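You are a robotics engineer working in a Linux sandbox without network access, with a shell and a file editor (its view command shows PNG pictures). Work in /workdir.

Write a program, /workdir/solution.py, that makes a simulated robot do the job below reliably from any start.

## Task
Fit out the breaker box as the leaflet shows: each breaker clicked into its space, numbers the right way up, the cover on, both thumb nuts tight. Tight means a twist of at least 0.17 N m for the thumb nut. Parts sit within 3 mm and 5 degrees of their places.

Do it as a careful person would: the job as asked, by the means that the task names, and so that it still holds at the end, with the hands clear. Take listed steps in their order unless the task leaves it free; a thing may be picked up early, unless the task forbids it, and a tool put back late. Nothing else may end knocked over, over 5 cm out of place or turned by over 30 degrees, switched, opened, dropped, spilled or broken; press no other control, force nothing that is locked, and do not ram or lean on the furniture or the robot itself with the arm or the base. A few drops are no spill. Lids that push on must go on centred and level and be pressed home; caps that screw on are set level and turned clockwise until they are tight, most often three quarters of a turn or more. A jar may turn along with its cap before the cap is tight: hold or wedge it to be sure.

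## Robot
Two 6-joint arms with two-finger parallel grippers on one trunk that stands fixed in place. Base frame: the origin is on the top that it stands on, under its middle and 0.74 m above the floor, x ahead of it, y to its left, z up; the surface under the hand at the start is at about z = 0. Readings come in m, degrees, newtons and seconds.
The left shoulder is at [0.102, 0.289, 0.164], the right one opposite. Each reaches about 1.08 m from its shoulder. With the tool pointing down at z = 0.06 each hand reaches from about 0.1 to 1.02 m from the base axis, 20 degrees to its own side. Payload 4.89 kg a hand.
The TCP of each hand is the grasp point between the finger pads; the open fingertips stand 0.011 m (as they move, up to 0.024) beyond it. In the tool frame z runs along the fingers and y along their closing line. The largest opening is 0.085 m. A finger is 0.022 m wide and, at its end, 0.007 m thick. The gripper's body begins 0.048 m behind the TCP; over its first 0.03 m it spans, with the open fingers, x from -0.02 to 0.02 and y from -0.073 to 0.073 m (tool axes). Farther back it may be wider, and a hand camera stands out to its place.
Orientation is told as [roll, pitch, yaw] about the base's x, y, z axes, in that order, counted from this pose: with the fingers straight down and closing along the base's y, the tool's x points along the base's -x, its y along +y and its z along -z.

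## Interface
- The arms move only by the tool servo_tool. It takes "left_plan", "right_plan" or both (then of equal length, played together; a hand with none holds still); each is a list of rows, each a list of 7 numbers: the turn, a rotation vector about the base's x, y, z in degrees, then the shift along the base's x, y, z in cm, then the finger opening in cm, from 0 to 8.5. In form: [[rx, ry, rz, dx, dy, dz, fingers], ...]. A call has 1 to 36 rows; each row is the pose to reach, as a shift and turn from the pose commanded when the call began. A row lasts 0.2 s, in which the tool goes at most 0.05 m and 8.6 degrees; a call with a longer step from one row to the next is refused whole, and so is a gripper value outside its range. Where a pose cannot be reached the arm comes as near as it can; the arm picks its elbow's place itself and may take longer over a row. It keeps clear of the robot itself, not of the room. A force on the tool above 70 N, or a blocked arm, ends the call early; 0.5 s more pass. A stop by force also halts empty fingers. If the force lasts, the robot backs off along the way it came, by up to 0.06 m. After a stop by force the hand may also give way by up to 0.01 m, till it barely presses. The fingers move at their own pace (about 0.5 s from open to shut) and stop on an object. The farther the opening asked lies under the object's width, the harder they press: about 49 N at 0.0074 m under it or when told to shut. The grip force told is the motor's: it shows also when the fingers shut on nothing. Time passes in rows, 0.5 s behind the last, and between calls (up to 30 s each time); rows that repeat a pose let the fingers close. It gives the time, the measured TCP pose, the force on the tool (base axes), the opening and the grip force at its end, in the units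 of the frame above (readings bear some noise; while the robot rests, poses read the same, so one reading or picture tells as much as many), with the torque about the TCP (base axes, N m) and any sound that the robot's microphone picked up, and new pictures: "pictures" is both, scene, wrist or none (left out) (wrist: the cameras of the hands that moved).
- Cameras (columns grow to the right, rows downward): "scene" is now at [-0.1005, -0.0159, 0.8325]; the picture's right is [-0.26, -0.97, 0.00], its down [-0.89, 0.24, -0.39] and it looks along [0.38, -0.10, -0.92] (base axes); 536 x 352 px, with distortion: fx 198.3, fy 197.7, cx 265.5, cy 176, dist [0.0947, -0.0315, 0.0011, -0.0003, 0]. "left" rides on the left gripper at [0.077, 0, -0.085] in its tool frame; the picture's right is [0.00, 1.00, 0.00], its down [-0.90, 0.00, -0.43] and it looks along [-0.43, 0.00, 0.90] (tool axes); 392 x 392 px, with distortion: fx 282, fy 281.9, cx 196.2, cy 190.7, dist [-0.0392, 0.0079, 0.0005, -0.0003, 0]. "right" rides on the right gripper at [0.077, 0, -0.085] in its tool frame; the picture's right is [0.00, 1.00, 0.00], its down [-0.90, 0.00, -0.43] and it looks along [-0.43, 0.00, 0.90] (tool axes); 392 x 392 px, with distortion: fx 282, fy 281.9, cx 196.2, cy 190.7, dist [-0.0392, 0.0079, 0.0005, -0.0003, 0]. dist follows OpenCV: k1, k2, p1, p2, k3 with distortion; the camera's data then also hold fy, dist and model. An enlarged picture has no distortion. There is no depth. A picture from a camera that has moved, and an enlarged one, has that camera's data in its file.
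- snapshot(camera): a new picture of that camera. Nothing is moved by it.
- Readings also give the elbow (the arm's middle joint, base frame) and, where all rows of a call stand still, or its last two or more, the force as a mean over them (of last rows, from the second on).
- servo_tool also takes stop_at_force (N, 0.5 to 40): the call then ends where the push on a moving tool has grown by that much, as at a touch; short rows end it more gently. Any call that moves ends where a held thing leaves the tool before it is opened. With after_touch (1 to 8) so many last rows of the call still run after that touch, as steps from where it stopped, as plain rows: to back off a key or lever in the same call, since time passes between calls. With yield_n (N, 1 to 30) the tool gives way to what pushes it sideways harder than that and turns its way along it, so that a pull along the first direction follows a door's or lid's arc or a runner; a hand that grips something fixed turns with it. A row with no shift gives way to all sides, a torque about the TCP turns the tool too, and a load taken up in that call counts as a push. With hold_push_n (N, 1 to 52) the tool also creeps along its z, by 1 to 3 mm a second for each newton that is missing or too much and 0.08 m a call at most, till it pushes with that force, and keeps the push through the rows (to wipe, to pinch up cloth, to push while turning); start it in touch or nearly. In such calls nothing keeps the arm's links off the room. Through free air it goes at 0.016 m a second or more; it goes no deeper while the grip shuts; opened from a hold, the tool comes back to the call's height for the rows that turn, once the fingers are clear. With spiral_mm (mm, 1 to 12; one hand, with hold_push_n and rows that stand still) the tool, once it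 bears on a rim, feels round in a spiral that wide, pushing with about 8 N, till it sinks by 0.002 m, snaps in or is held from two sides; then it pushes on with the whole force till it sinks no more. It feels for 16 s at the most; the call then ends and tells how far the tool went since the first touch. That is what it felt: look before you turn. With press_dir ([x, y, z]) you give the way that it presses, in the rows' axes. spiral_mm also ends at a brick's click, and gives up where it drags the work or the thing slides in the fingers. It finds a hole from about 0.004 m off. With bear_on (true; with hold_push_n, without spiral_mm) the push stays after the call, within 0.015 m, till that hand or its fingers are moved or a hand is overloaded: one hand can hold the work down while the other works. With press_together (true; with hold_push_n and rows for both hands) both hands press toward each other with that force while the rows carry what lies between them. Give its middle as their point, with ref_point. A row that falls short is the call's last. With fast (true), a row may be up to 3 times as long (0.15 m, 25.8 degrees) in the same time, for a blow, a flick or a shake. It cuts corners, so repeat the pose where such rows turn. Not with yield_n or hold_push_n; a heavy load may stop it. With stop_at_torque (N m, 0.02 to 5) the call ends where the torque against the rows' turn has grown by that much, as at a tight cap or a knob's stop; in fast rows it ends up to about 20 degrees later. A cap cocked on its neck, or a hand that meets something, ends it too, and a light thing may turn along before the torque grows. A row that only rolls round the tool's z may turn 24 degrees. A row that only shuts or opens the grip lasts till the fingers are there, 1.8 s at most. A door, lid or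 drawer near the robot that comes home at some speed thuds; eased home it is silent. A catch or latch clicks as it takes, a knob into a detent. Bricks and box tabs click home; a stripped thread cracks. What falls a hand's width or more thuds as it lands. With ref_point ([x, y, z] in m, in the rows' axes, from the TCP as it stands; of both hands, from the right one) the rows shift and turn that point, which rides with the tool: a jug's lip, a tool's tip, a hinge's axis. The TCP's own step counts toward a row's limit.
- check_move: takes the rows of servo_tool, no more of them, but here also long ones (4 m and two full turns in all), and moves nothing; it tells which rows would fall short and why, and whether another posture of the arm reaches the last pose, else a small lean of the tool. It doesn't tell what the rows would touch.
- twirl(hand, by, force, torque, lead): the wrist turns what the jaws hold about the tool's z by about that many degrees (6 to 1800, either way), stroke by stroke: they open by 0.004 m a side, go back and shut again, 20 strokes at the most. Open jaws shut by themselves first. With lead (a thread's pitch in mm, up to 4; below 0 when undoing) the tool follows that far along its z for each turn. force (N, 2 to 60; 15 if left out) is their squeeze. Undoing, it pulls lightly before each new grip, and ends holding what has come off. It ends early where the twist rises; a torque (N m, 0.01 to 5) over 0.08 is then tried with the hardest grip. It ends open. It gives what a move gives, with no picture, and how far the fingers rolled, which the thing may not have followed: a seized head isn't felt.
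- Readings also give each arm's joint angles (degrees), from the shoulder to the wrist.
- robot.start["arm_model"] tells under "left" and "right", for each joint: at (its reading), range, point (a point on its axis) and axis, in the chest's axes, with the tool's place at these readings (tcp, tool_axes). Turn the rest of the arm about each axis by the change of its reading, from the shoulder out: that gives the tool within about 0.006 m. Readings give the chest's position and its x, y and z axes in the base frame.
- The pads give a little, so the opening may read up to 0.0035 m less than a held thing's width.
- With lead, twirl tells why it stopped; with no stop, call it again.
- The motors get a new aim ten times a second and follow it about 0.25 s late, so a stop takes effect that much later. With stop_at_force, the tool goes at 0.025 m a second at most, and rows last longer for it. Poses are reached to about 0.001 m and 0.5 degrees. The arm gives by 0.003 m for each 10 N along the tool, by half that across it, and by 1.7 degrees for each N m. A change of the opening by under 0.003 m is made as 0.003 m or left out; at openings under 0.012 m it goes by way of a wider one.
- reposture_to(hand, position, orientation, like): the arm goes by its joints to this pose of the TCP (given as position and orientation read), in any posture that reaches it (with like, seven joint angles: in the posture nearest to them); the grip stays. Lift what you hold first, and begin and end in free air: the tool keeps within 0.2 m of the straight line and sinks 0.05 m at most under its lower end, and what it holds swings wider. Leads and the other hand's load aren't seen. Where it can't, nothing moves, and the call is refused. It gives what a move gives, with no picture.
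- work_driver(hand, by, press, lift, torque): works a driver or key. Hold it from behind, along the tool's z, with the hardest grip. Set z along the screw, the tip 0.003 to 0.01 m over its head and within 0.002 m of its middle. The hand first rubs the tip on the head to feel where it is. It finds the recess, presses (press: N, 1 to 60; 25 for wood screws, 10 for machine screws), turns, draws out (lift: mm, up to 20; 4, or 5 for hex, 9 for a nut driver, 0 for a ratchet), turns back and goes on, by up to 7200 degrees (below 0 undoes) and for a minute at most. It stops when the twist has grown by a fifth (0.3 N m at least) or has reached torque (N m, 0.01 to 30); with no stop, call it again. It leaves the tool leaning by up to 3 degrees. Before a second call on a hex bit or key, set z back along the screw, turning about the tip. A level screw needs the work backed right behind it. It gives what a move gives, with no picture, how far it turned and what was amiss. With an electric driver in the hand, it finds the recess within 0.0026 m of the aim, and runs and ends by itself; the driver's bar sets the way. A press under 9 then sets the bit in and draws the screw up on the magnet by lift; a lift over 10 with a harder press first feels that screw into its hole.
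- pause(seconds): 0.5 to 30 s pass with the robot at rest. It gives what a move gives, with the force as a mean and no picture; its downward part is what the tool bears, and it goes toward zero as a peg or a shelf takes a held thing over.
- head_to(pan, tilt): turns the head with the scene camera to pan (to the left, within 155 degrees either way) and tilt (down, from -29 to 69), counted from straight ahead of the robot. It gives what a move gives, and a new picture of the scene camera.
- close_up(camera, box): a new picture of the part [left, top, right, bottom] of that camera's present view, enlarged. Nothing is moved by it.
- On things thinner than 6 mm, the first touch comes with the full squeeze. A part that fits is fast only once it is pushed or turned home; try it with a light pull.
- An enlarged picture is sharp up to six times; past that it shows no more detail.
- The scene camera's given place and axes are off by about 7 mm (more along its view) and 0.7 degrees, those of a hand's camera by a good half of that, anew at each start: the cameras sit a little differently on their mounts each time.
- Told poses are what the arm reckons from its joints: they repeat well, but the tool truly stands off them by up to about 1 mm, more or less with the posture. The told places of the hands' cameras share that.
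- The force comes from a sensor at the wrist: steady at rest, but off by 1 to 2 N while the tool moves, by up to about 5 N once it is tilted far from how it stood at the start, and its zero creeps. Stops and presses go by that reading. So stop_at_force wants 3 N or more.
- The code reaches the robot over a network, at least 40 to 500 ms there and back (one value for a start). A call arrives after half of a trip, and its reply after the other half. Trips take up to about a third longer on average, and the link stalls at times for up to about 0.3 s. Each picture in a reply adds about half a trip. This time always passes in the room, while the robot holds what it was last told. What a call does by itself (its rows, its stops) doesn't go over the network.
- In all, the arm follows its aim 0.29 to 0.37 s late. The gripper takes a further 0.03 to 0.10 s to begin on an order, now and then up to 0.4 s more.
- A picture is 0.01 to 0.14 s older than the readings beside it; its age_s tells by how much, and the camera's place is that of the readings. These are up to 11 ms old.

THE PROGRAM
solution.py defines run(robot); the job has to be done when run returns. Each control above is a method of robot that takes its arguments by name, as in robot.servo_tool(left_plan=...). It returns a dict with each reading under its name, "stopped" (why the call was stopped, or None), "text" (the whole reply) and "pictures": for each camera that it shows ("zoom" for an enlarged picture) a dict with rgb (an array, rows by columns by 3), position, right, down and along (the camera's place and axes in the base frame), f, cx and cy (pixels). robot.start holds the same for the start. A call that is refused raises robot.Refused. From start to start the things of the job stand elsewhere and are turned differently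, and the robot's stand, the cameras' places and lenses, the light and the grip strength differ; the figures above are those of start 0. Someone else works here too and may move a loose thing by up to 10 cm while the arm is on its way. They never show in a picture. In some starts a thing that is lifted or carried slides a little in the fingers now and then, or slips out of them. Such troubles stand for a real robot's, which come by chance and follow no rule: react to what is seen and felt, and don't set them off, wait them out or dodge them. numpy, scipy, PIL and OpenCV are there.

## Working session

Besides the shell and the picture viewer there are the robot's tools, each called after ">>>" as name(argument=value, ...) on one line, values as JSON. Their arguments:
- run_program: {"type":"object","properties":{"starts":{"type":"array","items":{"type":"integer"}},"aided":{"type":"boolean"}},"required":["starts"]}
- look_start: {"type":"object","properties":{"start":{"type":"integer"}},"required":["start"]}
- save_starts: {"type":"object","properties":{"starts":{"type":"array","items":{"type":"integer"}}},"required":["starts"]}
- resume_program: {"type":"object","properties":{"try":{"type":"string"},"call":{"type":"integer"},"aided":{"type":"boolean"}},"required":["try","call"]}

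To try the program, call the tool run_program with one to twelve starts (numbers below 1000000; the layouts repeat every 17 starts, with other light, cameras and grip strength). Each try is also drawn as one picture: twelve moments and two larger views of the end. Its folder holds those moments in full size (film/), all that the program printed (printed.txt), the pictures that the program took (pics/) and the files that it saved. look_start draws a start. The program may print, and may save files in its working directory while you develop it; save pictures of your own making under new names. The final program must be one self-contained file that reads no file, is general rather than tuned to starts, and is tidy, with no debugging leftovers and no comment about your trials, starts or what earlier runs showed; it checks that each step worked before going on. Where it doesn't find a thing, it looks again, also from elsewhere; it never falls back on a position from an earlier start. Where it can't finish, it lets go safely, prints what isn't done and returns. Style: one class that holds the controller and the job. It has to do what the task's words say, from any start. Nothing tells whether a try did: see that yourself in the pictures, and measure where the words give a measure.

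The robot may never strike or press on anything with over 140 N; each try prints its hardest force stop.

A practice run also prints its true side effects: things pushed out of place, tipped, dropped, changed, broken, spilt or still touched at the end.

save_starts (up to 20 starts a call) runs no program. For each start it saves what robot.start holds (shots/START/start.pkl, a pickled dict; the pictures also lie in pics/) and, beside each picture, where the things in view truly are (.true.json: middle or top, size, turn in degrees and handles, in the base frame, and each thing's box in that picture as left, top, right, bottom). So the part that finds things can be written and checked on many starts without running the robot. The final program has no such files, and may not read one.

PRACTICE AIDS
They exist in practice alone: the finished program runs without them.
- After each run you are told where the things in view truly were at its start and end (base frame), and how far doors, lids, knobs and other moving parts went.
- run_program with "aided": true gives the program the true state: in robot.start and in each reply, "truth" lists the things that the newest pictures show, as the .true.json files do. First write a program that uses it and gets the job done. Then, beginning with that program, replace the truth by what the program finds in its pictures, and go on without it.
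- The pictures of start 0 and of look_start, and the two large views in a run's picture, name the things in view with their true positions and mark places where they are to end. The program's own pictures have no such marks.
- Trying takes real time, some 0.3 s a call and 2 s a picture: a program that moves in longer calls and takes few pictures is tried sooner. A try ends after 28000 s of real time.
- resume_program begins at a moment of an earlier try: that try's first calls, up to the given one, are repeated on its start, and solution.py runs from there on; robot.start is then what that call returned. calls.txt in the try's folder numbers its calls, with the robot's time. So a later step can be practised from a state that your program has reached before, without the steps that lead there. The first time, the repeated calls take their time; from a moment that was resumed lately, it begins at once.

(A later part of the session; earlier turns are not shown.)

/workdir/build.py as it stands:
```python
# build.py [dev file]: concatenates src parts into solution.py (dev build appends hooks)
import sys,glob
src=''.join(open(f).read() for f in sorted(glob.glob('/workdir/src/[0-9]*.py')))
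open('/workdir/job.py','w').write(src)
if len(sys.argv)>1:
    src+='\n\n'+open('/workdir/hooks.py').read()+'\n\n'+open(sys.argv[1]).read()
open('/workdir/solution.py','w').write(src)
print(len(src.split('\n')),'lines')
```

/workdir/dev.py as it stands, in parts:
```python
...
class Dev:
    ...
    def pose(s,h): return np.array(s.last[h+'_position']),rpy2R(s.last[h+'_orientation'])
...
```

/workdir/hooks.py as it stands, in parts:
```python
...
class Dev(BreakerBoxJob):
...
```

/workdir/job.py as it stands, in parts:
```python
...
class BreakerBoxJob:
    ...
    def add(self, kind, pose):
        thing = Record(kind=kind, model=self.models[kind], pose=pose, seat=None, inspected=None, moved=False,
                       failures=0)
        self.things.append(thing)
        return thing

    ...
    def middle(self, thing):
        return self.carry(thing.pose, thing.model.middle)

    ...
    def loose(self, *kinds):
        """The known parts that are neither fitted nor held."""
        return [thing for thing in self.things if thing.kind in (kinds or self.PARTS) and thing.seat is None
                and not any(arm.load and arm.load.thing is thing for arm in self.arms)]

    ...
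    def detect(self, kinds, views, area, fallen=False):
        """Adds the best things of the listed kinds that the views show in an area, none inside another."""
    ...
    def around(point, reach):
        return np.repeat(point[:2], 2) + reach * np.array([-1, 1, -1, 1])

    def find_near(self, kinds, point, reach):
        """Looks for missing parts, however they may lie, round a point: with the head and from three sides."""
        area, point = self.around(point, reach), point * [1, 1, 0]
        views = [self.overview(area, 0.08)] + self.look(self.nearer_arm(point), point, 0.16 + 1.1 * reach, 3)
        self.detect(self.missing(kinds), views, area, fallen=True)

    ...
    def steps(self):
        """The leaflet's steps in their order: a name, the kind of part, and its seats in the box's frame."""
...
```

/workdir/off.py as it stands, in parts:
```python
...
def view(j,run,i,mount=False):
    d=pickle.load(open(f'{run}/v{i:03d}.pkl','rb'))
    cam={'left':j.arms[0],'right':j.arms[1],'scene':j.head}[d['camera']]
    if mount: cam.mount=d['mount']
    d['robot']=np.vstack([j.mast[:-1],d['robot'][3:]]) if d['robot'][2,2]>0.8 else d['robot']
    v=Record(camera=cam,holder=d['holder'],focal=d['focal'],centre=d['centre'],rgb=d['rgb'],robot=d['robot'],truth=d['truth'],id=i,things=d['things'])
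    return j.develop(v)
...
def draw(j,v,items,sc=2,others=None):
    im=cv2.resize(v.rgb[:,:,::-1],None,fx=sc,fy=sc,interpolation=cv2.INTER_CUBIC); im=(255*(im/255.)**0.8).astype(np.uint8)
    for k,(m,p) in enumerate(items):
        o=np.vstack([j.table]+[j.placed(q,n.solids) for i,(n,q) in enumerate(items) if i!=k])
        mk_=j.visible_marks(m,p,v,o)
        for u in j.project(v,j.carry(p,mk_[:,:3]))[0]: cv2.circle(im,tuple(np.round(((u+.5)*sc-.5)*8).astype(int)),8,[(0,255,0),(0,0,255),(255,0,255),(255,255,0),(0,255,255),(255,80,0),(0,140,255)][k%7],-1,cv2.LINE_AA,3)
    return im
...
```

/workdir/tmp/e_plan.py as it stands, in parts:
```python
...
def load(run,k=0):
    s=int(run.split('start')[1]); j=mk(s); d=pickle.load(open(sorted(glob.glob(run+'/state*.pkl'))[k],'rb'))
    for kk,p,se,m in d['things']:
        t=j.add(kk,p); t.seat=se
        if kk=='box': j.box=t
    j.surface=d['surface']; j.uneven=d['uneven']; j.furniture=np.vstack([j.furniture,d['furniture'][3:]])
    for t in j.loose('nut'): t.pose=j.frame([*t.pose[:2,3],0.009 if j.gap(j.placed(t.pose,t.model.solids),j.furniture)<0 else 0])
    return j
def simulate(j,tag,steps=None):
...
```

```bash
cd /workdir; cat > tmp/t_drop.py <<'E'
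Dev.DROPS=0.2
def comb(self,kind):
    if not self.loose(kind): self.find_near([kind],self.box.pose[:3,3],0.16)
    if not self.loose(kind): raise LookupError('no %s is to be seen'%kind)
Dev.comb=comb
E
python build.py tmp/t_drop.py; python - <<'E'
import sys; sys.path.insert(0,'tmp')
from e_plan import *
# smoke test of the fallen search on the single that lay against the leaflet in start 27
run='runs/017_start27'; j=load(run,-1)
d=pickle.load(open(run+'/v112.pkl','rb')); j.things=[]
for k,p,s in d['things']:
    t=j.add(k,p); t.seat=s
    if k=='box': j.box=t
V=[view(j,run,i,True) for i in (109,110,111,112)]
print([ (t['name'],t['centre'],t['yaw'],t['tilt']) for t in V[-1].truth if t['name'].startswith('single')], j.box.pose[:3,3])
t0=time.time(); r=j.detect(['single'],V,j.around(np.array([0.38,0.0]),0.16),True); print(time.time()-t0,[(j.middle(t),t.pose[2,2],t.merit) for t in r])
cv2.imwrite('tmp/a.png',np.hstack([cv2.resize(draw(j,v,[(t.model,t.pose) for t in r]),(480*v.size[0]//v.size[1],480),interpolation=cv2.INTER_AREA) for v in V]))
E
```

```text
1788 lines
[('single breaker', [0.466, 0.013, 0.035], 180.0, 132), ('single breaker', [0.254, -0.033, 0.046], -162.0, 0), ('single breaker', [0.351, -0.002, 0.046], -163.0, 0)] [ 0.289 -0.021  0.001]
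104.90538883209229 [(array([0.466, 0.013, 0.034]), np.float64(-0.6848848454376264), np.float64(1.8093680536971903))]
```

View /workdir/tmp/a.png

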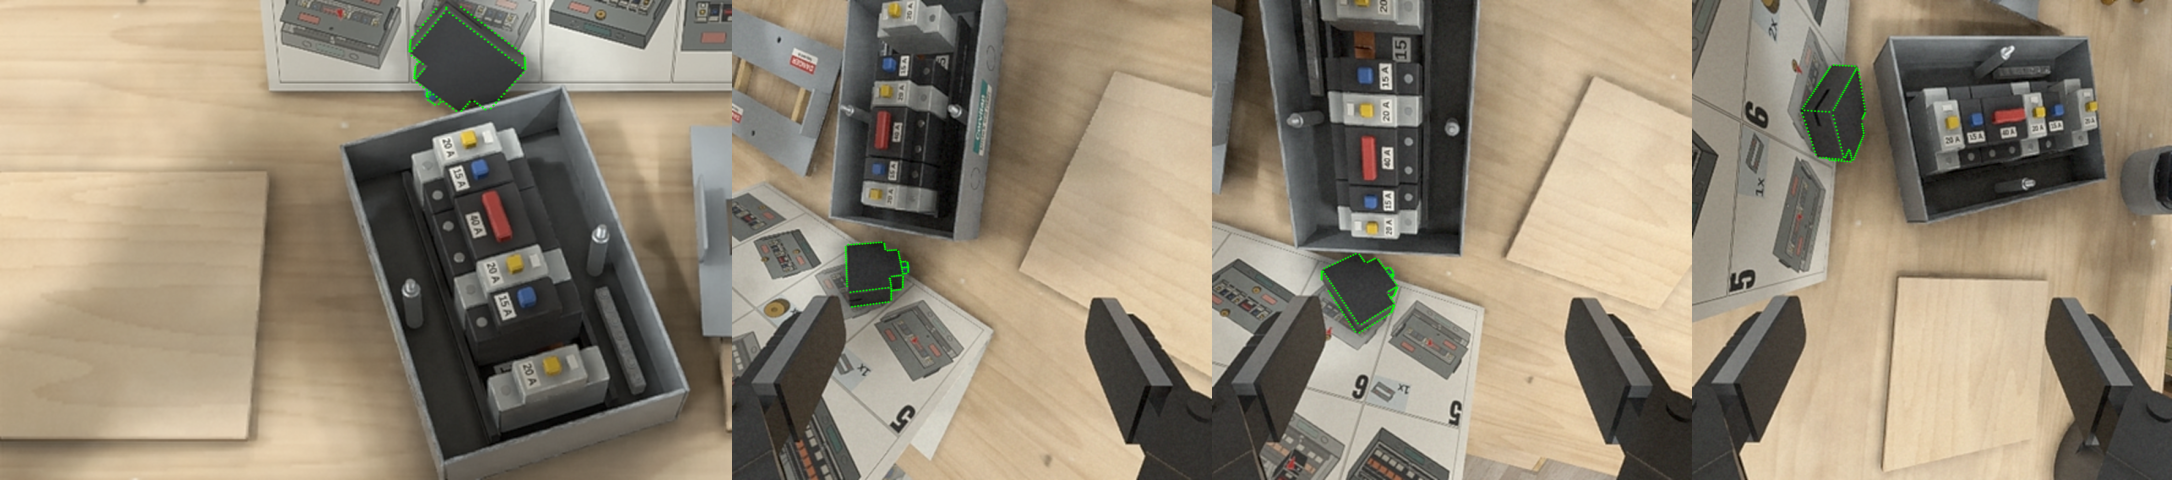

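```bash
cd /workdir; python - <<'E'
import sys; sys.path.insert(0,'tmp')
from e_plan import *
run='runs/017_start27'; j=load(run,-1)
d=pickle.load(open(run+'/v112.pkl','rb')); j.things=[]
for k,p,s in d['things']:
    t=j.add(k,p); t.seat=s
    if k=='box': j.box=t
V=[view(j,run,i,True) for i in (109,110,111,112)]
import cProfile,pstats
pr=cProfile.Profile(); pr.enable()
r=j.detect(['single'],V,j.around(np.array([0.38,0.0]),0.16),True)
pr.disable(); pstats.Stats(pr).sort_stats('tottime').print_stats(7)
simulate(j,'x',list(j.steps())[6:7])
E
```

```text
         348489 function calls in 83.586 seconds

   Ordered by: internal time
   List reduced from 232 to 7 due to restriction <7>

   ncalls  tottime  percall  cumtime  percall filename:lineno(function)
     2032   50.372    0.025   71.563    0.035 /workdir/job.py:817(rate)
    20573   16.254    0.001   16.254    0.001 {method 'reduce' of 'numpy.ufunc' objects}
      640    4.784    0.007    8.093    0.013 /workdir/job.py:655(hidden)
        1    2.289    2.289   71.474   71.474 /workdir/job.py:867(search_fallen)
    11508    1.761    0.000    1.761    0.000 {method 'astype' of 'numpy.ndarray' objects}
     3525    1.486    0.000    6.959    0.002 /workdir/job.py:84(unit)


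x NONE:single[array([466.,  13.,  34.])]
```

```bash
cd /workdir && ls && wc -l src/*.py && cat build.py && cat tmp/t_drop.py && cat hooks.py
```

```text
__pycache__
build.py
dev.py
hooks.py
job.py
mont.py
off.py
pics
runs
shots
solution.py
src
start0
tmp
  415 src/10_core.py
  163 src/20_models.py
  122 src/30_look.py
  203 src/40_fit.py
  251 src/50_find.py
  164 src/60_grasp.py
  202 src/70_handle.py
  144 src/80_job.py
 1664 total
# build.py [dev file]: concatenates src parts into solution.py (dev build appends hooks)
import sys,glob
src=''.join(open(f).read() for f in sorted(glob.glob('/workdir/src/[0-9]*.py')))
open('/workdir/job.py','w').write(src)
if len(sys.argv)>1:
    src+='\n\n'+open('/workdir/hooks.py').read()+'\n\n'+open(sys.argv[1]).read()
open('/workdir/solution.py','w').write(src)
print(len(src.split('\n')),'lines')
Dev.DROPS=0.2
def comb(self,kind):
    if not self.loose(kind): self.find_near([kind],self.box.pose[:3,3],0.16)
    if not self.loose(kind): raise LookupError('no %s is to be seen'%kind)
Dev.comb=comb
import os, pickle, time, traceback, functools
np.set_printoptions(precision=4, suppress=True, linewidth=200)
LOG=open('log.txt','w')
def log(*a): print(*a,file=LOG,flush=True)
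def r1(x,k=1): return np.round(np.array(x,float),k).tolist()
class Dev(BreakerBoxJob):
    nview=0; truth={}; ncall=0; verbose=False; quiet=0; t0=time.time()
    def now(self): return '[%d %.0fs]'%(self.ncall,self.state['time_s'])
    def call(self,name,**k):
        r=super().call(name,**k); self.ncall+=1
        e=[l for l in r['text'].split('\n') if not l.startswith(("left_","right_","chest","head","time_s","truth")) and "joints allow" not in l and l.strip()]
        arm=[a for a in self.arms if a.name+'_plan' in k or k.get('hand')==a.name]
        odd=r.get('stopped') or (e and name not in('close_up','head_to','snapshot'))
        if name=='check_move': odd='fall short' in r['text']
        if arm and (odd or self.verbose):
            a=arm[0]; p=self.tool(a)[:3,3]; F=self.reading(a,'wrist_force')
            if self.box is not None and self.verbose: p=self.carry(np.linalg.inv(self.box.pose),p); F=F@self.box.pose[:3,:3]
            log('      *',self.now(),name,a.name,'p',r1(p*1000),'F',r1(F),'T',r1(self.reading(a,'torque'),2),'open',r1(self.reading(a,'opening')*1000),[x[:230] for x in e])
        if r.get('truth') and name in('close_up','head_to','snapshot'): self.truth=r['truth']
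        return r
    def picture(self,camera,around=None):
        v=super().picture(camera,around); self.nview+=1; v.id=self.nview
        d=dict(camera=camera.name,mount=camera.mount,holder=v.holder,focal=v.focal,centre=v.centre,rgb=v.rgb,robot=v.robot,truth=self.truth,time=self.state['time_s'],wood=camera.wood,
               things=[(t.kind,t.pose,t.seat) for t in self.things],loads=[(a.name,a.load.thing.kind,a.load.pose) for a in self.arms if a.load])
        pickle.dump(d,open('v%03d.pkl'%v.id,'wb'))
        return v
    def fit(self,*a,**k):
        r=super().fit(*a,**k); self.lastfits.append(r); return r
    lastfits=[]
    def sups(self): s=' '.join('%.2f/%d'%r[1:] for r in self.lastfits[:3])+(' best %.2f of %d'%(max(r[1] for r in self.lastfits),len(self.lastfits)) if len(self.lastfits)>3 else ''); self.lastfits=[]; return s
    def desc(self,t): return '%s@%s tilt %.0f'%(t.kind,r1(self.middle(t)*1000,1),np.degrees(np.arccos(np.clip(t.pose[2,2],-1,1))))
    def detect(self,kinds,views,area,fallen=False):
        t0=time.process_time(); r=super().detect(kinds,views,area,fallen)
        if kinds: log(self.now(),'detect','FALLEN %s %s cpu %.0f'%(kinds,r1(area,3),time.process_time()-t0) if fallen else '',len(kinds),'v',[v.id for v in views],[self.desc(t)+' m%.2f'%t.merit for t in r])
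        return r
    def calibrate(self,arm):
        self.lastfits=[]; r=super().calibrate(arm); log(self.now(),'calibrate',arm.name,r,self.sups(),r1(self.box.pose[:3,3]*1000),r1(np.degrees(np.arctan2(self.box.pose[1,0],self.box.pose[0,0])),2)); return r
    def refit(self,t,views,*a):
        self.lastfits=[]; p=t.pose; r=super().refit(t,views,*a); log('   refit',self.desc(t),r,self.sups(),'v',[v.id for v in views],'moved %.1f'%(1000*np.linalg.norm(self.middle(t)-self.carry(p,t.model.middle)))); return r
    def plan(self,things,seats):
        t=time.process_time(); m=super().plan(things,seats)
        if m is None: log(self.now(),'plan NONE',[self.desc(x) for x in things]); return m
        T=m.thing.pose@m.grasp.pose
        log(self.now(),'plan',m.arm.name,self.desc(m.thing),'w%.0f lean %.0f'%(m.grasp.width*1000,np.degrees(np.arccos(min(1,-T[2,2])))),'SEAT' if m.seat is not None else 'to %s lean %.0f up %.0f'%(r1(m.place[:2,3]*1000,0),np.degrees(np.arccos(min(1,-(m.place@m.grasp.pose)[2,2]))),m.place[2,2]),'cpu %.1f'%(time.process_time()-t)); return m
    def pick(self,arm,thing,grasp):
        self.lastfits=[]; super().pick(arm,thing,grasp)
    def set_grip(self,arm,o):
        if o==0: log('   hover',self.sups(),'v',self.nview)
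        super().set_grip(arm,o)
    def check_load(self,arm,view):
        self.lastfits=[]; p=arm.load.pose; super().check_load(arm,view); d=self.difference(p,arm.load.pose); g=self.difference(np.linalg.inv(arm.load.grasp.pose),arm.load.pose)
        log('   load v%d'%view.id,self.sups(),'change',r1(d[0]*1000),r1(d[1]),'vs ideal',r1(g[0]*1000),r1(g[1]),'open',r1(self.reading(arm,'opening')*1000))
    def note_load(self,arm,view):
        self.lastfits=[]; p=arm.load.pose; super().note_load(arm,view); d=self.difference(p,arm.load.pose)
        log('   grip v%d'%view.id,self.sups(),'marks',len(arm.load.looks.marks),'change',r1(d[0]*1000),r1(d[1]),'open',r1(self.reading(arm,'opening')*1000))
    DROPS=0; dropping=False; ndrop=0
    def travel(self,arm,goal):
        if not hasattr(self,'rng'): self.rng=np.random.default_rng(int(1e4*abs(self.robot.start['left_position'][0]))+self.ncall)
        self.dropping=bool(arm.load) and self.rng.uniform()<self.dropchance(arm) and goal is not None and abs(goal-self.angles(arm)).max()>0.2
        try: super().travel(arm,goal)
        finally: self.dropping=False
    def dropchance(self,arm): return self.DROPS
    def droprow(self,n): return int(n*self.rng.uniform()**0.6)
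    def plan_rows(self,arm,poses):
        r=super().plan_rows(arm,poses)
        if self.dropping and len(poses)<=34:
            rows=r[arm.name+'_plan']; k=min(self.droprow(len(rows)),len(rows)-1); log('   INDUCED DROP row',k,'of',len(rows)); del rows[k+2:]; self.dropping=False
            for row in rows[k:]: row[6]=min(8.5,arm.load.grasp.width*100+2)
        return r
    def check_box(self,views):
        self.lastfits=[]; p=self.box.pose
        try: return super().check_box(views)
        finally: d=self.difference(p,self.box.pose); log('   box v%d'%views[0].id,self.sups(),'change',r1(d[0]@p[:3,:3]*1000),r1(d[1][2],2))
    def loud(f):
        def g(self,*a):
            self.verbose=True
            try: return getattr(BreakerBoxJob,f)(self,*a)
            finally: self.verbose=False
        return g
    plug_breaker=loud('plug_breaker'); lay_cover=loud('lay_cover'); screw_nut=loud('screw_nut')
    def confirm(self,arm,t,seat):
        try: return super().confirm(arm,t,seat)
        finally:
            if t.kind not in self.BREAKERS: log('   confirm',t.kind,t.seat is not None,'seat',r1((self.box.pose@seat@self.frame(t.model.middle))[:3,3]*1000))
    def mishap(self,t):
        log(self.now(),'MISHAP',t,self.sups(),'v',self.nview,'lost',None if self.lost is None else r1(self.lost*1000,0)); print(self.now(),t)
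    def recover(self):
        import sys
        if sys.exc_info()[0]: log(traceback.format_exc())
        super().recover()
    def install(self,kind,seats):
        log(self.now(),'=== install',kind,r1(seats[0][:3,3]*1000),'real %.0f'%(time.time()-self.t0))
        pickle.dump(dict(things=[(t.kind,t.pose,t.seat,t.moved) for t in self.things],mounts=[c.mount for c in (*self.arms,self.head)],wood=[c.wood for c in (*self.arms,self.head)],
            head=self.head.pose,surface=self.surface,uneven=self.uneven,furniture=self.furniture,nview=self.nview),open('state%04d.pkl'%self.ncall,'wb'))
        return super().install(kind,seats)
    def restore(self,f):
        d=pickle.load(open(f,'rb'))
        for k,p,s,m in d['things']:
            t=self.add(k,p); t.seat=s; t.moved=m
            if k=='box': self.box=t
        for c,m,w in zip((*self.arms,self.head),d['mounts'],d['wood']): c.mount=m; c.wood=w
        self.head.pose=d['head']; self.surface=d['surface']; self.uneven=d['uneven']; self.furniture=d['furniture']
def resumed(robot,run,state):
    S=pickle.load(open('/workdir/runs/%s/start.pkl'%run,'rb')) if os.path.exists('/workdir/runs/%s/start.pkl'%run) else pickle.load(open('/workdir/shots/%s/start.pkl'%run.split('start')[1],'rb'))
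    for k in ('arm_model','pictures'): robot.start[k]=S[k]
    j=Dev(robot); j.restore('/workdir/runs/%s/state%04d.pkl'%(run,state)); j.ncall=state
    for a in j.arms: a.grip=float(j.reading(a,'opening'))
    return j
def run(robot):
    pickle.dump({k:robot.start[k] for k in ('arm_model','pictures')},open('start.pkl','wb'))
    j=Dev(robot)
    try: j.work()
    except Exception: log(traceback.format_exc()); raise
    log(j.now(),'END real %.0f'%(time.time()-j.t0))
```

```bash
cd /workdir && cat src/10_core.py
```

```text
"""Fits out a breaker box: seven breakers, the cover and two thumb nuts.

Lengths are in metres unless a name or comment says mm; poses are 4 x 4 matrices in the base frame.
A solid is a rounded cuboid, kept as one row: centre (3), axes (9), half sizes (3), radius (1).
"""
import itertools
from types import SimpleNamespace as Record

import cv2
import numpy as np
from scipy.spatial.transform import Rotation


class BreakerBoxJob:
    """The controller of the two arms, their cameras' geometry, and the job itself."""

    TOOL_DOWN = np.diag([-1.0, 1.0, -1.0, 1.0])
    CAMERA_MOUNT = np.array([[0, -0.90273, -0.43021, 0.077], [1, 0, 0, 0],
                             [0, -0.43021, 0.90273, -0.085], [0, 0, 0, 1]])
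    WIDE = 0.085
    ROW_STEP, ROW_TURN, ROWS_PER_CALL = 0.047, 8.2, 34
    TRAVEL_GAPS, SELF_GAP, HOVER = (0.018, 0.013, 0.015), 0.006, 0.06
    NUT_TORQUE = 0.26
    TINTS = ("wood", "grey", "dark", "light", "red", "yellow", "blue", "copper", "brass")
    SPACES = (("ground-fault", -88.9), ("single", -63.5), ("double", -25.4), ("ground-fault", 12.7),
              ("single", 38.1), ("single", 63.5), ("ground-fault", 88.9))
    BREAKERS = ("double", "ground-fault", "single")
    PARTS = {"double": 1, "ground-fault": 3, "single": 3, "cover": 1, "nut": 2}
    AREAS = {"left": (0.0, 0.58, 0.0, 0.56), "middle": (0.03, 0.6, -0.3, 0.3), "right": (-0.08, 0.52, -0.6, -0.05),
             "far left": (0.3, 0.8, 0.1, 0.7), "far right": (0.3, 0.8, -0.7, -0.1), "near": (-0.2, 0.2, -0.35, 0.35)}

    def __init__(self, robot):
        self.robot = robot
        self.state, self.heard = robot.start, ""
        self.random = np.random.default_rng(0)
        self.arms = [self.make_arm(name) for name in ("left", "right")]
        self.things, self.box, self.box_known, self.lost = [], None, True, None
        self.surface, self.uneven = None, []
        self.table = self.blocks([(-2000, 2000, -2000, 2000, -100, 0)])
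        self.furniture = self.blocks([(500, 900, -700, -120, 400, 520), (455, 900, -1000, -560, 0, 1200),
                                      (-600, 900, -1400, -1020, 0, 1200)])
        self.mast = np.array([self.capsule((0, 0, 0), (0, 0, 0.12), 0.05), *self.blocks([(-40, 60, -25, 25, 90, 170)]),
                              self.capsule((-0.03, 0, 0.16), (-0.15, 0, 0.72), 0.035),
                              self.capsule((-0.15, 0, 0.76), (-0.12, 0, 0.87), 0.08)])
        self.guard = self.blocks([(-8, 8, -49, 49, -40, 2), (-9, 9, -73, 73, -88, -47), (40, 87, -10, 10, -96, -86)])
        self.setup()

    # ------------------------------------------------------------------ geometry

    @staticmethod
    def frame(shift=(0, 0, 0), turn=(0, 0, 0)):
        """A pose from a shift and a rotation vector in degrees."""
        pose = np.eye(4)
        pose[:3, :3] = cv2.Rodrigues(np.radians(np.array(turn, float)))[0]
        pose[:3, 3] = shift
        return pose

    @staticmethod
    def carry(pose, points):
        return points @ pose[:3, :3].T + pose[:3, 3]

    @staticmethod
    def shifted(pose, shift):
        moved = pose.copy()
        moved[:3, 3] += shift
        return moved

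    @staticmethod
    def difference(first, second):
        """The shift and the turn (a rotation vector in degrees) that lead from one pose to another."""
        turn = Rotation.from_matrix(second[:3, :3] @ first[:3, :3].T).as_rotvec(degrees=True)
        return second[:3, 3] - first[:3, 3], turn

    @staticmethod
    def apart(first, second):
        """The distance and the angle in degrees between two poses."""
        cosine = (np.sum(first[:3, :3] * second[:3, :3]) - 1) / 2
        return np.linalg.norm(first[:3, 3] - second[:3, 3]), np.degrees(np.arccos(min(1.0, max(-1.0, cosine))))

    @staticmethod
    def cross(a, b):
        return a[..., [1, 2, 0]] * b[..., [2, 0, 1]] - a[..., [2, 0, 1]] * b[..., [1, 2, 0]]

    @staticmethod
    def unit(vectors):
        return vectors / (np.linalg.norm(vectors, axis=-1, keepdims=True) + 1e-12)

    @staticmethod
    def blocks(extents):
        """Solids from (x0, x1, y0, y1, z0, z1) in mm."""
        ends = np.array(extents, float).reshape(-1, 3, 2) / 1000
        axes = np.tile(np.eye(3).ravel(), (len(ends), 1))
        return np.column_stack([ends.mean(2), axes, abs(ends[:, :, 1] - ends[:, :, 0]) / 2, np.zeros(len(ends))])

    @staticmethod
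    def capsule(start, end, radius):
        half = (np.array(end, float) - start) / 2
        length = np.sqrt(half @ half)
        x, y, z = half / length
        flat = np.hypot(x, y)
        c, s = (x / flat, y / flat) if flat > 1e-6 else (1.0, 0.0)
        return np.array([*(start + half), -s, -z * c, x, c, -z * s, y, 0, flat, z, 0, 0, length, radius])

    def placed(self, pose, solids):
        axes = (pose[:3, :3] @ solids[:, 3:12].reshape(-1, 3, 3)).reshape(-1, 9)
        return np.column_stack([self.carry(pose, solids[:, :3]), axes, solids[:, 12:]])

    def gap(self, first, second, enough=0.04):
        """The least distance between two sets of solids, told up to `enough`; below zero they overlap."""
        turns = second[:, 3:12].reshape(-1, 3, 3)
        local = (first[None, :, :3] - second[:, None, :3]) @ turns
        coarse = np.linalg.norm(np.maximum(abs(local) - second[:, None, 12:15], 0), axis=2)
        j, i = np.nonzero(coarse - second[:, 15:] - np.linalg.norm(first[:, 12:15], axis=1) - first[:, 15] < enough)
        if not len(i):
            return enough
        axes = np.swapaxes(first[i, 3:12].reshape(-1, 3, 3), 1, 2) @ turns[j]
        centre, own, other = local[j, i][:, None], first[i, None, 12:15], second[j, None, 12:15]
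        back = np.swapaxes(axes, 1, 2)
        point = centre
        for _ in range(4):
            point = centre + np.clip((np.clip(point, -other, other) - centre) @ back, -own, own) @ axes
        crossed = self.cross(axes[:, :, None], np.eye(3)).reshape(-1, 9, 3)
        ways = self.unit(np.concatenate([np.broadcast_to(np.eye(3), axes.shape), axes, crossed,
                                         point - np.clip(point, -other, other)], axis=1))
        spread = (abs(ways @ back) * own).sum(2) + (abs(ways) * other).sum(2)
        spans = np.where(abs(ways).max(2) > 0.5, abs((ways * centre).sum(2)) - spread, -1.0)
        return min(enough, (spans.max(1) - first[i, 15] - second[j, 15]).min())

    # ------------------------------------------------------------------ the arms

    def make_arm(self, name):
        model = self.state["arm_model"][name]
        chest = np.array(self.state["chest position"])
        points, axes = np.array(model["point"]) + chest, np.array(model["axis"])
        arm = Record(name=name, base=points[0], side=np.sign(axes[0, 2]), grip=self.WIDE, load=None,
                     mount=self.CAMERA_MOUNT.copy(), wood=None, failed=[])
        arm.upper = np.linalg.norm(np.cross(points[3] - points[1], axes[1]))
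        arm.fore = np.linalg.norm(np.cross(points[4] - points[3], axes[1]))
        arm.offsets = [(points[i] - points[0]) @ axes[1] for i in (1, 3, 5)]
        arm.wrist = abs((points[6] - points[5]) @ axes[5])
        arm.hand = (np.array(model["tcp"]) + chest - points[5]) @ np.array(model["tool_axes"])[2]
        arm.limits = np.radians(np.array(model["range"])[[0, 1, 3, 4, 5, 6]] + [3, -3])
        arm.limits[2, 0], arm.limits[4] = np.radians(20), np.radians([22, 158])
        arm.aim = self.tool(arm)
        return arm

    def reading(self, arm, name):
        return np.array(self.state[f"{arm.name}_{name}"])

    def tool(self, arm):
        pose = self.frame(self.reading(arm, "position"))
        pose[:3, :3] = Rotation.from_euler("xyz", self.reading(arm, "orientation"), degrees=True).as_matrix()
        return pose @ self.TOOL_DOWN

    def angles(self, arm):
        return np.radians(self.reading(arm, "joint angles")[[0, 1, 3, 4, 5, 6]])

    def other(self, arm):
        return self.arms[arm is self.arms[0]]

    def forward(self, arm, angles):
        """The tool's pose, and the arm's skeleton: its sideways axis, the elbow and the two wrist points."""
        heading = arm.side * angles[0]
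        out = np.array([np.cos(heading), np.sin(heading), 0])
        across, up = np.array([-out[1], out[0], 0]), np.array([0, 0, 1.0])
        leans = (angles[1], angles[1] + angles[2], angles[1] + angles[2] - angles[3] + np.pi / 2)
        upper, fore, wrist = (np.cos(lean) * up + np.sin(lean) * out for lean in leans)
        elbow = arm.base + arm.upper * upper
        knuckle = elbow + arm.fore * fore
        centre = knuckle + arm.offsets[2] * across + arm.wrist * wrist
        z = np.sin(angles[4]) * self.cross(across, wrist) + arm.side * np.cos(angles[4]) * across
        x = -np.cos(angles[5]) * wrist - np.sin(arm.side * angles[5]) * self.cross(z, wrist)
        pose = np.eye(4)
        pose[:3] = np.column_stack([x, self.cross(z, x), z, centre + arm.hand * z])
        return pose, (across, elbow, knuckle, centre)

    def inverse(self, arm, pose):
        """The joint angles for a tool pose, elbow up and clear of limits and singular postures, or None."""
        z = pose[:3, 2]
        centre = pose[:3, 3] - arm.hand * z - arm.base
        radius = np.hypot(centre[0], centre[1])
        if radius < np.hypot(arm.offsets[2], 0.09):
            return None
        heading = np.arctan2(centre[1], centre[0]) - np.arcsin(arm.offsets[2] / radius)
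        out = np.array([np.cos(heading), np.sin(heading), 0])
        across = np.array([-out[1], out[0], 0])
        wrist = self.unit(self.cross(z, across))
        knuckle = centre - arm.wrist * wrist
        reach, height = knuckle @ out, knuckle[2]
        cosine = (reach ** 2 + height ** 2 - arm.upper ** 2 - arm.fore ** 2) / (2 * arm.upper * arm.fore)
        if abs(cosine) > 1:
            return None
        elbow = np.arccos(cosine)
        shoulder = np.arctan2(reach, height) - np.arctan2(arm.fore * np.sin(elbow), arm.upper + arm.fore * cosine)
        lean = np.arctan2(-wrist[2], wrist @ out) + np.pi / 2
        angles = np.array([arm.side * ((heading + np.pi) % (2 * np.pi) - np.pi), shoulder, elbow,
                           shoulder + elbow + np.pi / 2 - lean,
                           np.arctan2(z @ self.cross(across, wrist), arm.side * z @ across),
                           arm.side * np.arctan2(-pose[:3, 0] @ self.cross(z, wrist), -pose[:3, 0] @ wrist)])
        return angles if ((angles > arm.limits[:, 0]) & (angles < arm.limits[:, 1])).all() else None

    def links(self, arm, angles):
        """The tool's pose and the arm's solids: column, shoulder, upper arm, elbow, forearm and four at the wrist."""
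        pose, (across, elbow, knuckle, centre) = self.forward(arm, angles)
        inward, z = across * arm.side, pose[:3, 2]
        upper, middle, outer = (offset * across for offset in arm.offsets)
        return pose, np.array([
            self.capsule(arm.base * [1, 1, 0], arm.base + [0, 0, 0.02], 0.065),
            self.capsule(arm.base + 0.04 * inward, arm.base + 0.16 * inward, 0.06),
            self.capsule(arm.base + upper, elbow + upper, 0.052),
            self.capsule(elbow + 0.03 * inward, elbow + 0.15 * inward, 0.06),
            self.capsule(elbow + middle, knuckle + middle, 0.04),
            self.capsule(knuckle - 0.015 * inward, knuckle + outer, 0.042),
            self.capsule(knuckle + outer, centre, 0.042),
            self.capsule(centre - 0.02 * z, centre + 0.1 * z, 0.042),
            self.capsule(centre + 0.1 * z, centre + 0.14 * z, 0.043)])

    @staticmethod
    def fingertip(opening):
        """How far the fingertips stand beyond the TCP at this opening."""
        return 0.011 + np.sqrt(0.05715 ** 2 - (opening / 2 - 0.005) ** 2) - 0.04313

    def gripper(self, opening):
        """The fingers, their linkage and the camera as solids in the tool's frame."""
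        half, tip = opening * 500, self.fingertip(opening) * 1000
        finger = [(-11, 11, half, half + 7.5, tip - 38, tip), (-11, 11, half, half + 14, tip - 40, tip - 20),
                  (-19, 19, half, half + 22, tip - 55, tip - 37), (-14, 14, half, half + 31, tip - 62, tip - 44),
                  (-19, 19, 0, max(half + 31, 52), -70, -46)]
        mirrored = [(a, b, -c, -d, e, f) for a, b, c, d, e, f in finger]
        solids = self.blocks(finger + mirrored + [(-20, 20, -73, 73, -100, -60), (30, 105, -25, 25, -125, -70)])
        solids[-2:, 15] = 0.006
        return solids

    def obstacles(self, *without):
        """The solids of the table, the furniture and all known things but those named or held."""
        left_out = [*without, *(arm.load.thing for arm in self.arms if arm.load)]
        return np.vstack([self.table, self.furniture] + [
            self.placed(thing.pose, thing.model.solids) for thing in self.things
            if not any(thing is other for other in left_out)])

    def body(self, arm, angles=None):
        pose, links = self.links(arm, self.angles(arm) if angles is None else angles)
        return np.vstack([links, self.placed(pose, self.gripper(self.WIDE))])

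    def parked_body(self, arm):
        return self.body(arm, self.parking(arm))

    def room(self, arm, angles, opening, obstacles, held=None, neighbour=None):
        """Three gaps of a posture: of hand and load from the obstacles, of the arm, and of the load from the robot.

        The arm's gap is what is left beyond the margins that the robot's own guard keeps round its links.
        """
        pose, links = self.links(arm, angles)
        hand, guard = self.placed(pose, self.gripper(opening)), np.vstack([links[1:], self.placed(pose, self.guard)])
        neighbour = self.body(self.other(arm)) if neighbour is None else neighbour
        own = min(self.gap(first, second, margin + 0.02) - margin for first, second, margin in (
            (links[1:], obstacles, 0.006), (guard, self.mast, 0.004), (guard, neighbour, 0.015),
            (guard[4:], links[:3], 0.025), (np.vstack([links[8:], hand]), links[3:5], 0.006)))
        if held is None:
            return self.gap(hand, obstacles), own, 0.04
        load, robot = self.placed(pose, held), np.vstack([links[:5], neighbour])
        housings = robot[[1, 2, 3, 6, 7, 8]] + np.eye(16)[15] * 0.022
        return self.gap(np.vstack([hand, load]), obstacles), own, self.gap(load, np.vstack([robot, housings, self.mast]))

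    def parking(self, arm):
        """The posture in which an arm waits behind the work, out of the other's way."""
        return np.radians([-155, -27, 122, 95, 90, 0])

    # ------------------------------------------------------------------ moving

    def call(self, name, **arguments):
        reply = getattr(self.robot, name)(**arguments)
        if "left_position" in reply:
            self.state = reply
        self.heard += "".join(line for line in reply["text"].splitlines() if "heard" in line)
        return reply

    def plan_rows(self, arm, poses):
        """As many of the tool poses as fit into one call, as that call's argument."""
        steps = itertools.takewhile(lambda step: np.linalg.norm(step[1]) < 168,
                                    (self.difference(arm.aim, pose) for pose in poses[:self.ROWS_PER_CALL]))
        return {f"{arm.name}_plan": [np.r_[turn, shift * 100, arm.grip * 100].tolist() for shift, turn in steps]}

    def play(self, arm, poses, **options):
        """Takes the tool through some poses. Tells whether a force or a touch has stopped it early."""
        while poses:
            rows = self.plan_rows(arm, poses)
            reply, count = self.call("servo_tool", **rows, **options), len(rows[f"{arm.name}_plan"])
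            arm.aim, poses = poses[count - 1], poses[count:]
            distance, angle = self.apart(arm.aim, self.tool(arm))
            short = "out of reach" in reply["text"] and (distance > 0.003 or angle > 2)
            if reply["stopped"] or short:
                arm.aim = self.tool(arm)
            if arm.load:
                self.check_grip(arm, "left the tool" in (reply["stopped"] or ""))
            if reply["stopped"]:
                return True
            if short:
                raise RuntimeError(f"the {arm.name} arm fell short of its aim")
        return False

    def reaches(self, arm, *stops):
        """Whether the robot itself holds that the tool can go along straight lines to these poses."""
        poses = [pose for ends in zip((arm.aim, *stops), stops) for pose in self.line(*ends, 0.02)]
        return "fall short" not in self.call("check_move", **self.plan_rows(arm, poses))["text"]

    def line(self, start, goal, step):
        shift, turn = self.difference(start, goal)
        count = int(max(np.linalg.norm(shift) / step, np.linalg.norm(turn) / self.ROW_TURN)) + 1
        rotation = self.shifted(start, -start[:3, 3])
        return [self.frame(start[:3, 3] + shift * part, turn * part) @ rotation
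                for part in np.arange(1, count + 1) / count]

    def slide(self, arm, goal, step=0.03, **options):
        """Moves the tool along a straight line."""
        return self.play(arm, self.line(arm.aim, goal, step) + [goal], **options)

    def set_grip(self, arm, opening):
        arm.grip = min(self.WIDE, max(0.0, opening))
        self.play(arm, [arm.aim] * 2)

    def sweep(self, arm, start, goal):
        """Postures along a straight joint move, each no more than a row from the one before."""
        count = int(np.degrees(abs(goal - start).max()) / self.ROW_TURN) + 1
        while True:
            postures = np.linspace(start, goal, count + 1)
            poses = [self.forward(arm, angles)[0] for angles in postures]
            excess = (np.array([self.apart(*pair) for pair in zip(poses, poses[1:])])
                      / (self.ROW_STEP, self.ROW_TURN)).max()
            if excess <= 1:
                return list(zip(postures[1:], poses[1:]))
            count = int(count * excess) + 1

    def route(self, arm, goal):
        """Postures to pass on a free way to the goal posture, or None."""
        obstacles, neighbour = self.obstacles(), self.body(self.other(arm))
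        held = self.placed(arm.load.pose, arm.load.thing.model.solids) if arm.load else None
        opening = float(self.reading(arm, "opening")) if arm.load else arm.grip
        start = self.angles(arm)

        def gaps(angles):
            return np.array(self.room(arm, angles, opening, obstacles, held, neighbour))

        def free(first, second):
            needed = np.minimum(self.TRAVEL_GAPS, np.minimum(gaps(first), gaps(second)) - 0.002)
            postures = np.linspace(first, second, int(np.degrees(abs(second - first).max()) / 3) + 3)[1:-1]
            return all((gaps(angles) >= needed).all() for angles in self.random.permutation(postures))

        def moved(angles, shift):
            return self.inverse(arm, self.shifted(self.forward(arm, angles)[0], shift))

        def length(way):
            places = np.array([self.forward(arm, angles)[0][:3, 3] for angles in way])
            steps = np.linalg.norm(np.diff(places, axis=0), axis=1) + 0.15 * abs(np.diff(way, axis=0)).max(1)
            return steps.sum() + (3 * places[:, 2].max() if arm.load else 0)

        def ways():
            for up, down in itertools.product((0, 0.025, 0.05, 0.09), repeat=2):
                yield [moved(start, (0, 0, up))] * (up > 0) + [moved(goal, (0, 0, down))] * (down > 0)

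        def detours(width):
            for _ in range(1200 if arm.load else 300):
                first, last = (moved(end, (0, 0, self.random.choice((0, 0.03, 0.06)) * width)) for end in (start, goal))
                share = np.clip(self.random.uniform(0.2, 0.8) + self.random.normal(0, 0.05 * width, 6), 0, 1)
                if first is not None and last is not None:
                    middle = first + share * (last - first)
                    middle[5] = first[5] + self.random.uniform() * (last[5] - first[5])
                    if width > 1 and self.random.uniform() < 0.5:
                        middle[1:5] = self.parking(arm)[1:5]
                    yield [first, moved(middle, self.random.normal(0, (0.09, 0.09, 0.015 * width))), last]

        for choices in (itertools.chain(ways(), detours(1)), detours(3)):
            whole = [[start, *stops, goal] for stops in choices if all(angles is not None for angles in stops)]
            for way in sorted(whole, key=length):
                way = way[:1] + [second for first, second in zip(way, way[1:]) if abs(second - first).max() > 1e-4]
                if all(gaps(angles).min() > 0 for angles in way[1:-1]) and all(map(free, way, way[1:])):
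                    return way
        return None

    def travel(self, arm, goal):
        """Takes the arm through free air to a posture; the other arm is parked first."""
        other = self.other(arm)
        if goal is not None and not self.parked(other) and not np.allclose(goal, self.parking(arm)):
            self.park(other)
        way = None if goal is None else self.route(arm, goal)
        if way is None:
            raise RuntimeError(f"the {arm.name} arm has no free way")
        poses = []
        for first, second in zip(way, way[1:]):
            poses += [pose for _, pose in self.sweep(arm, first, second)]
            poses.append(poses[-1])
        arm.aim = self.tool(arm) if self.apart(arm.aim, self.tool(arm))[0] > 0.003 else arm.aim
        if poses and self.play(arm, self.line(arm.aim, poses[0], self.ROW_STEP) + poses[1:]):
            raise RuntimeError(f"the {arm.name} arm was stopped on its way")

    def parked(self, arm):
        return abs(self.angles(arm) - self.parking(arm)).max() < 0.1

    def park(self, arm):
        if not self.parked(arm):
            self.travel(arm, self.parking(arm))

    def draw_in(self, arm):
        """Pulls a hand back toward its own base, over things that have not been seen yet.

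        A hand beyond the rail on the right, which passes between its camera and its wrist, first slides off the end.
        """
        x, y, _ = arm.aim[:3, 3]
        if x > 0.575 and y < -0.05:
            for stop in ((x, y, 0.312), (x, -0.03, 0.312), (0.45, -0.03, 0.312)):
                if self.slide(arm, self.shifted(arm.aim, stop - arm.aim[:3, 3]), step=0.02, stop_at_force=10):
                    raise RuntimeError(f"the {arm.name} hand met something beside the rail")
        out = (arm.aim[:3, 3] - arm.base) * [1, 1, 0]
        back = self.unit(out) * max(0.0, np.linalg.norm(out) - 0.33)
        self.slide(arm, self.shifted(arm.aim, -back + [0, 0, max(0.0, 0.29 - arm.aim[2, 3])]), step=0.04)
```

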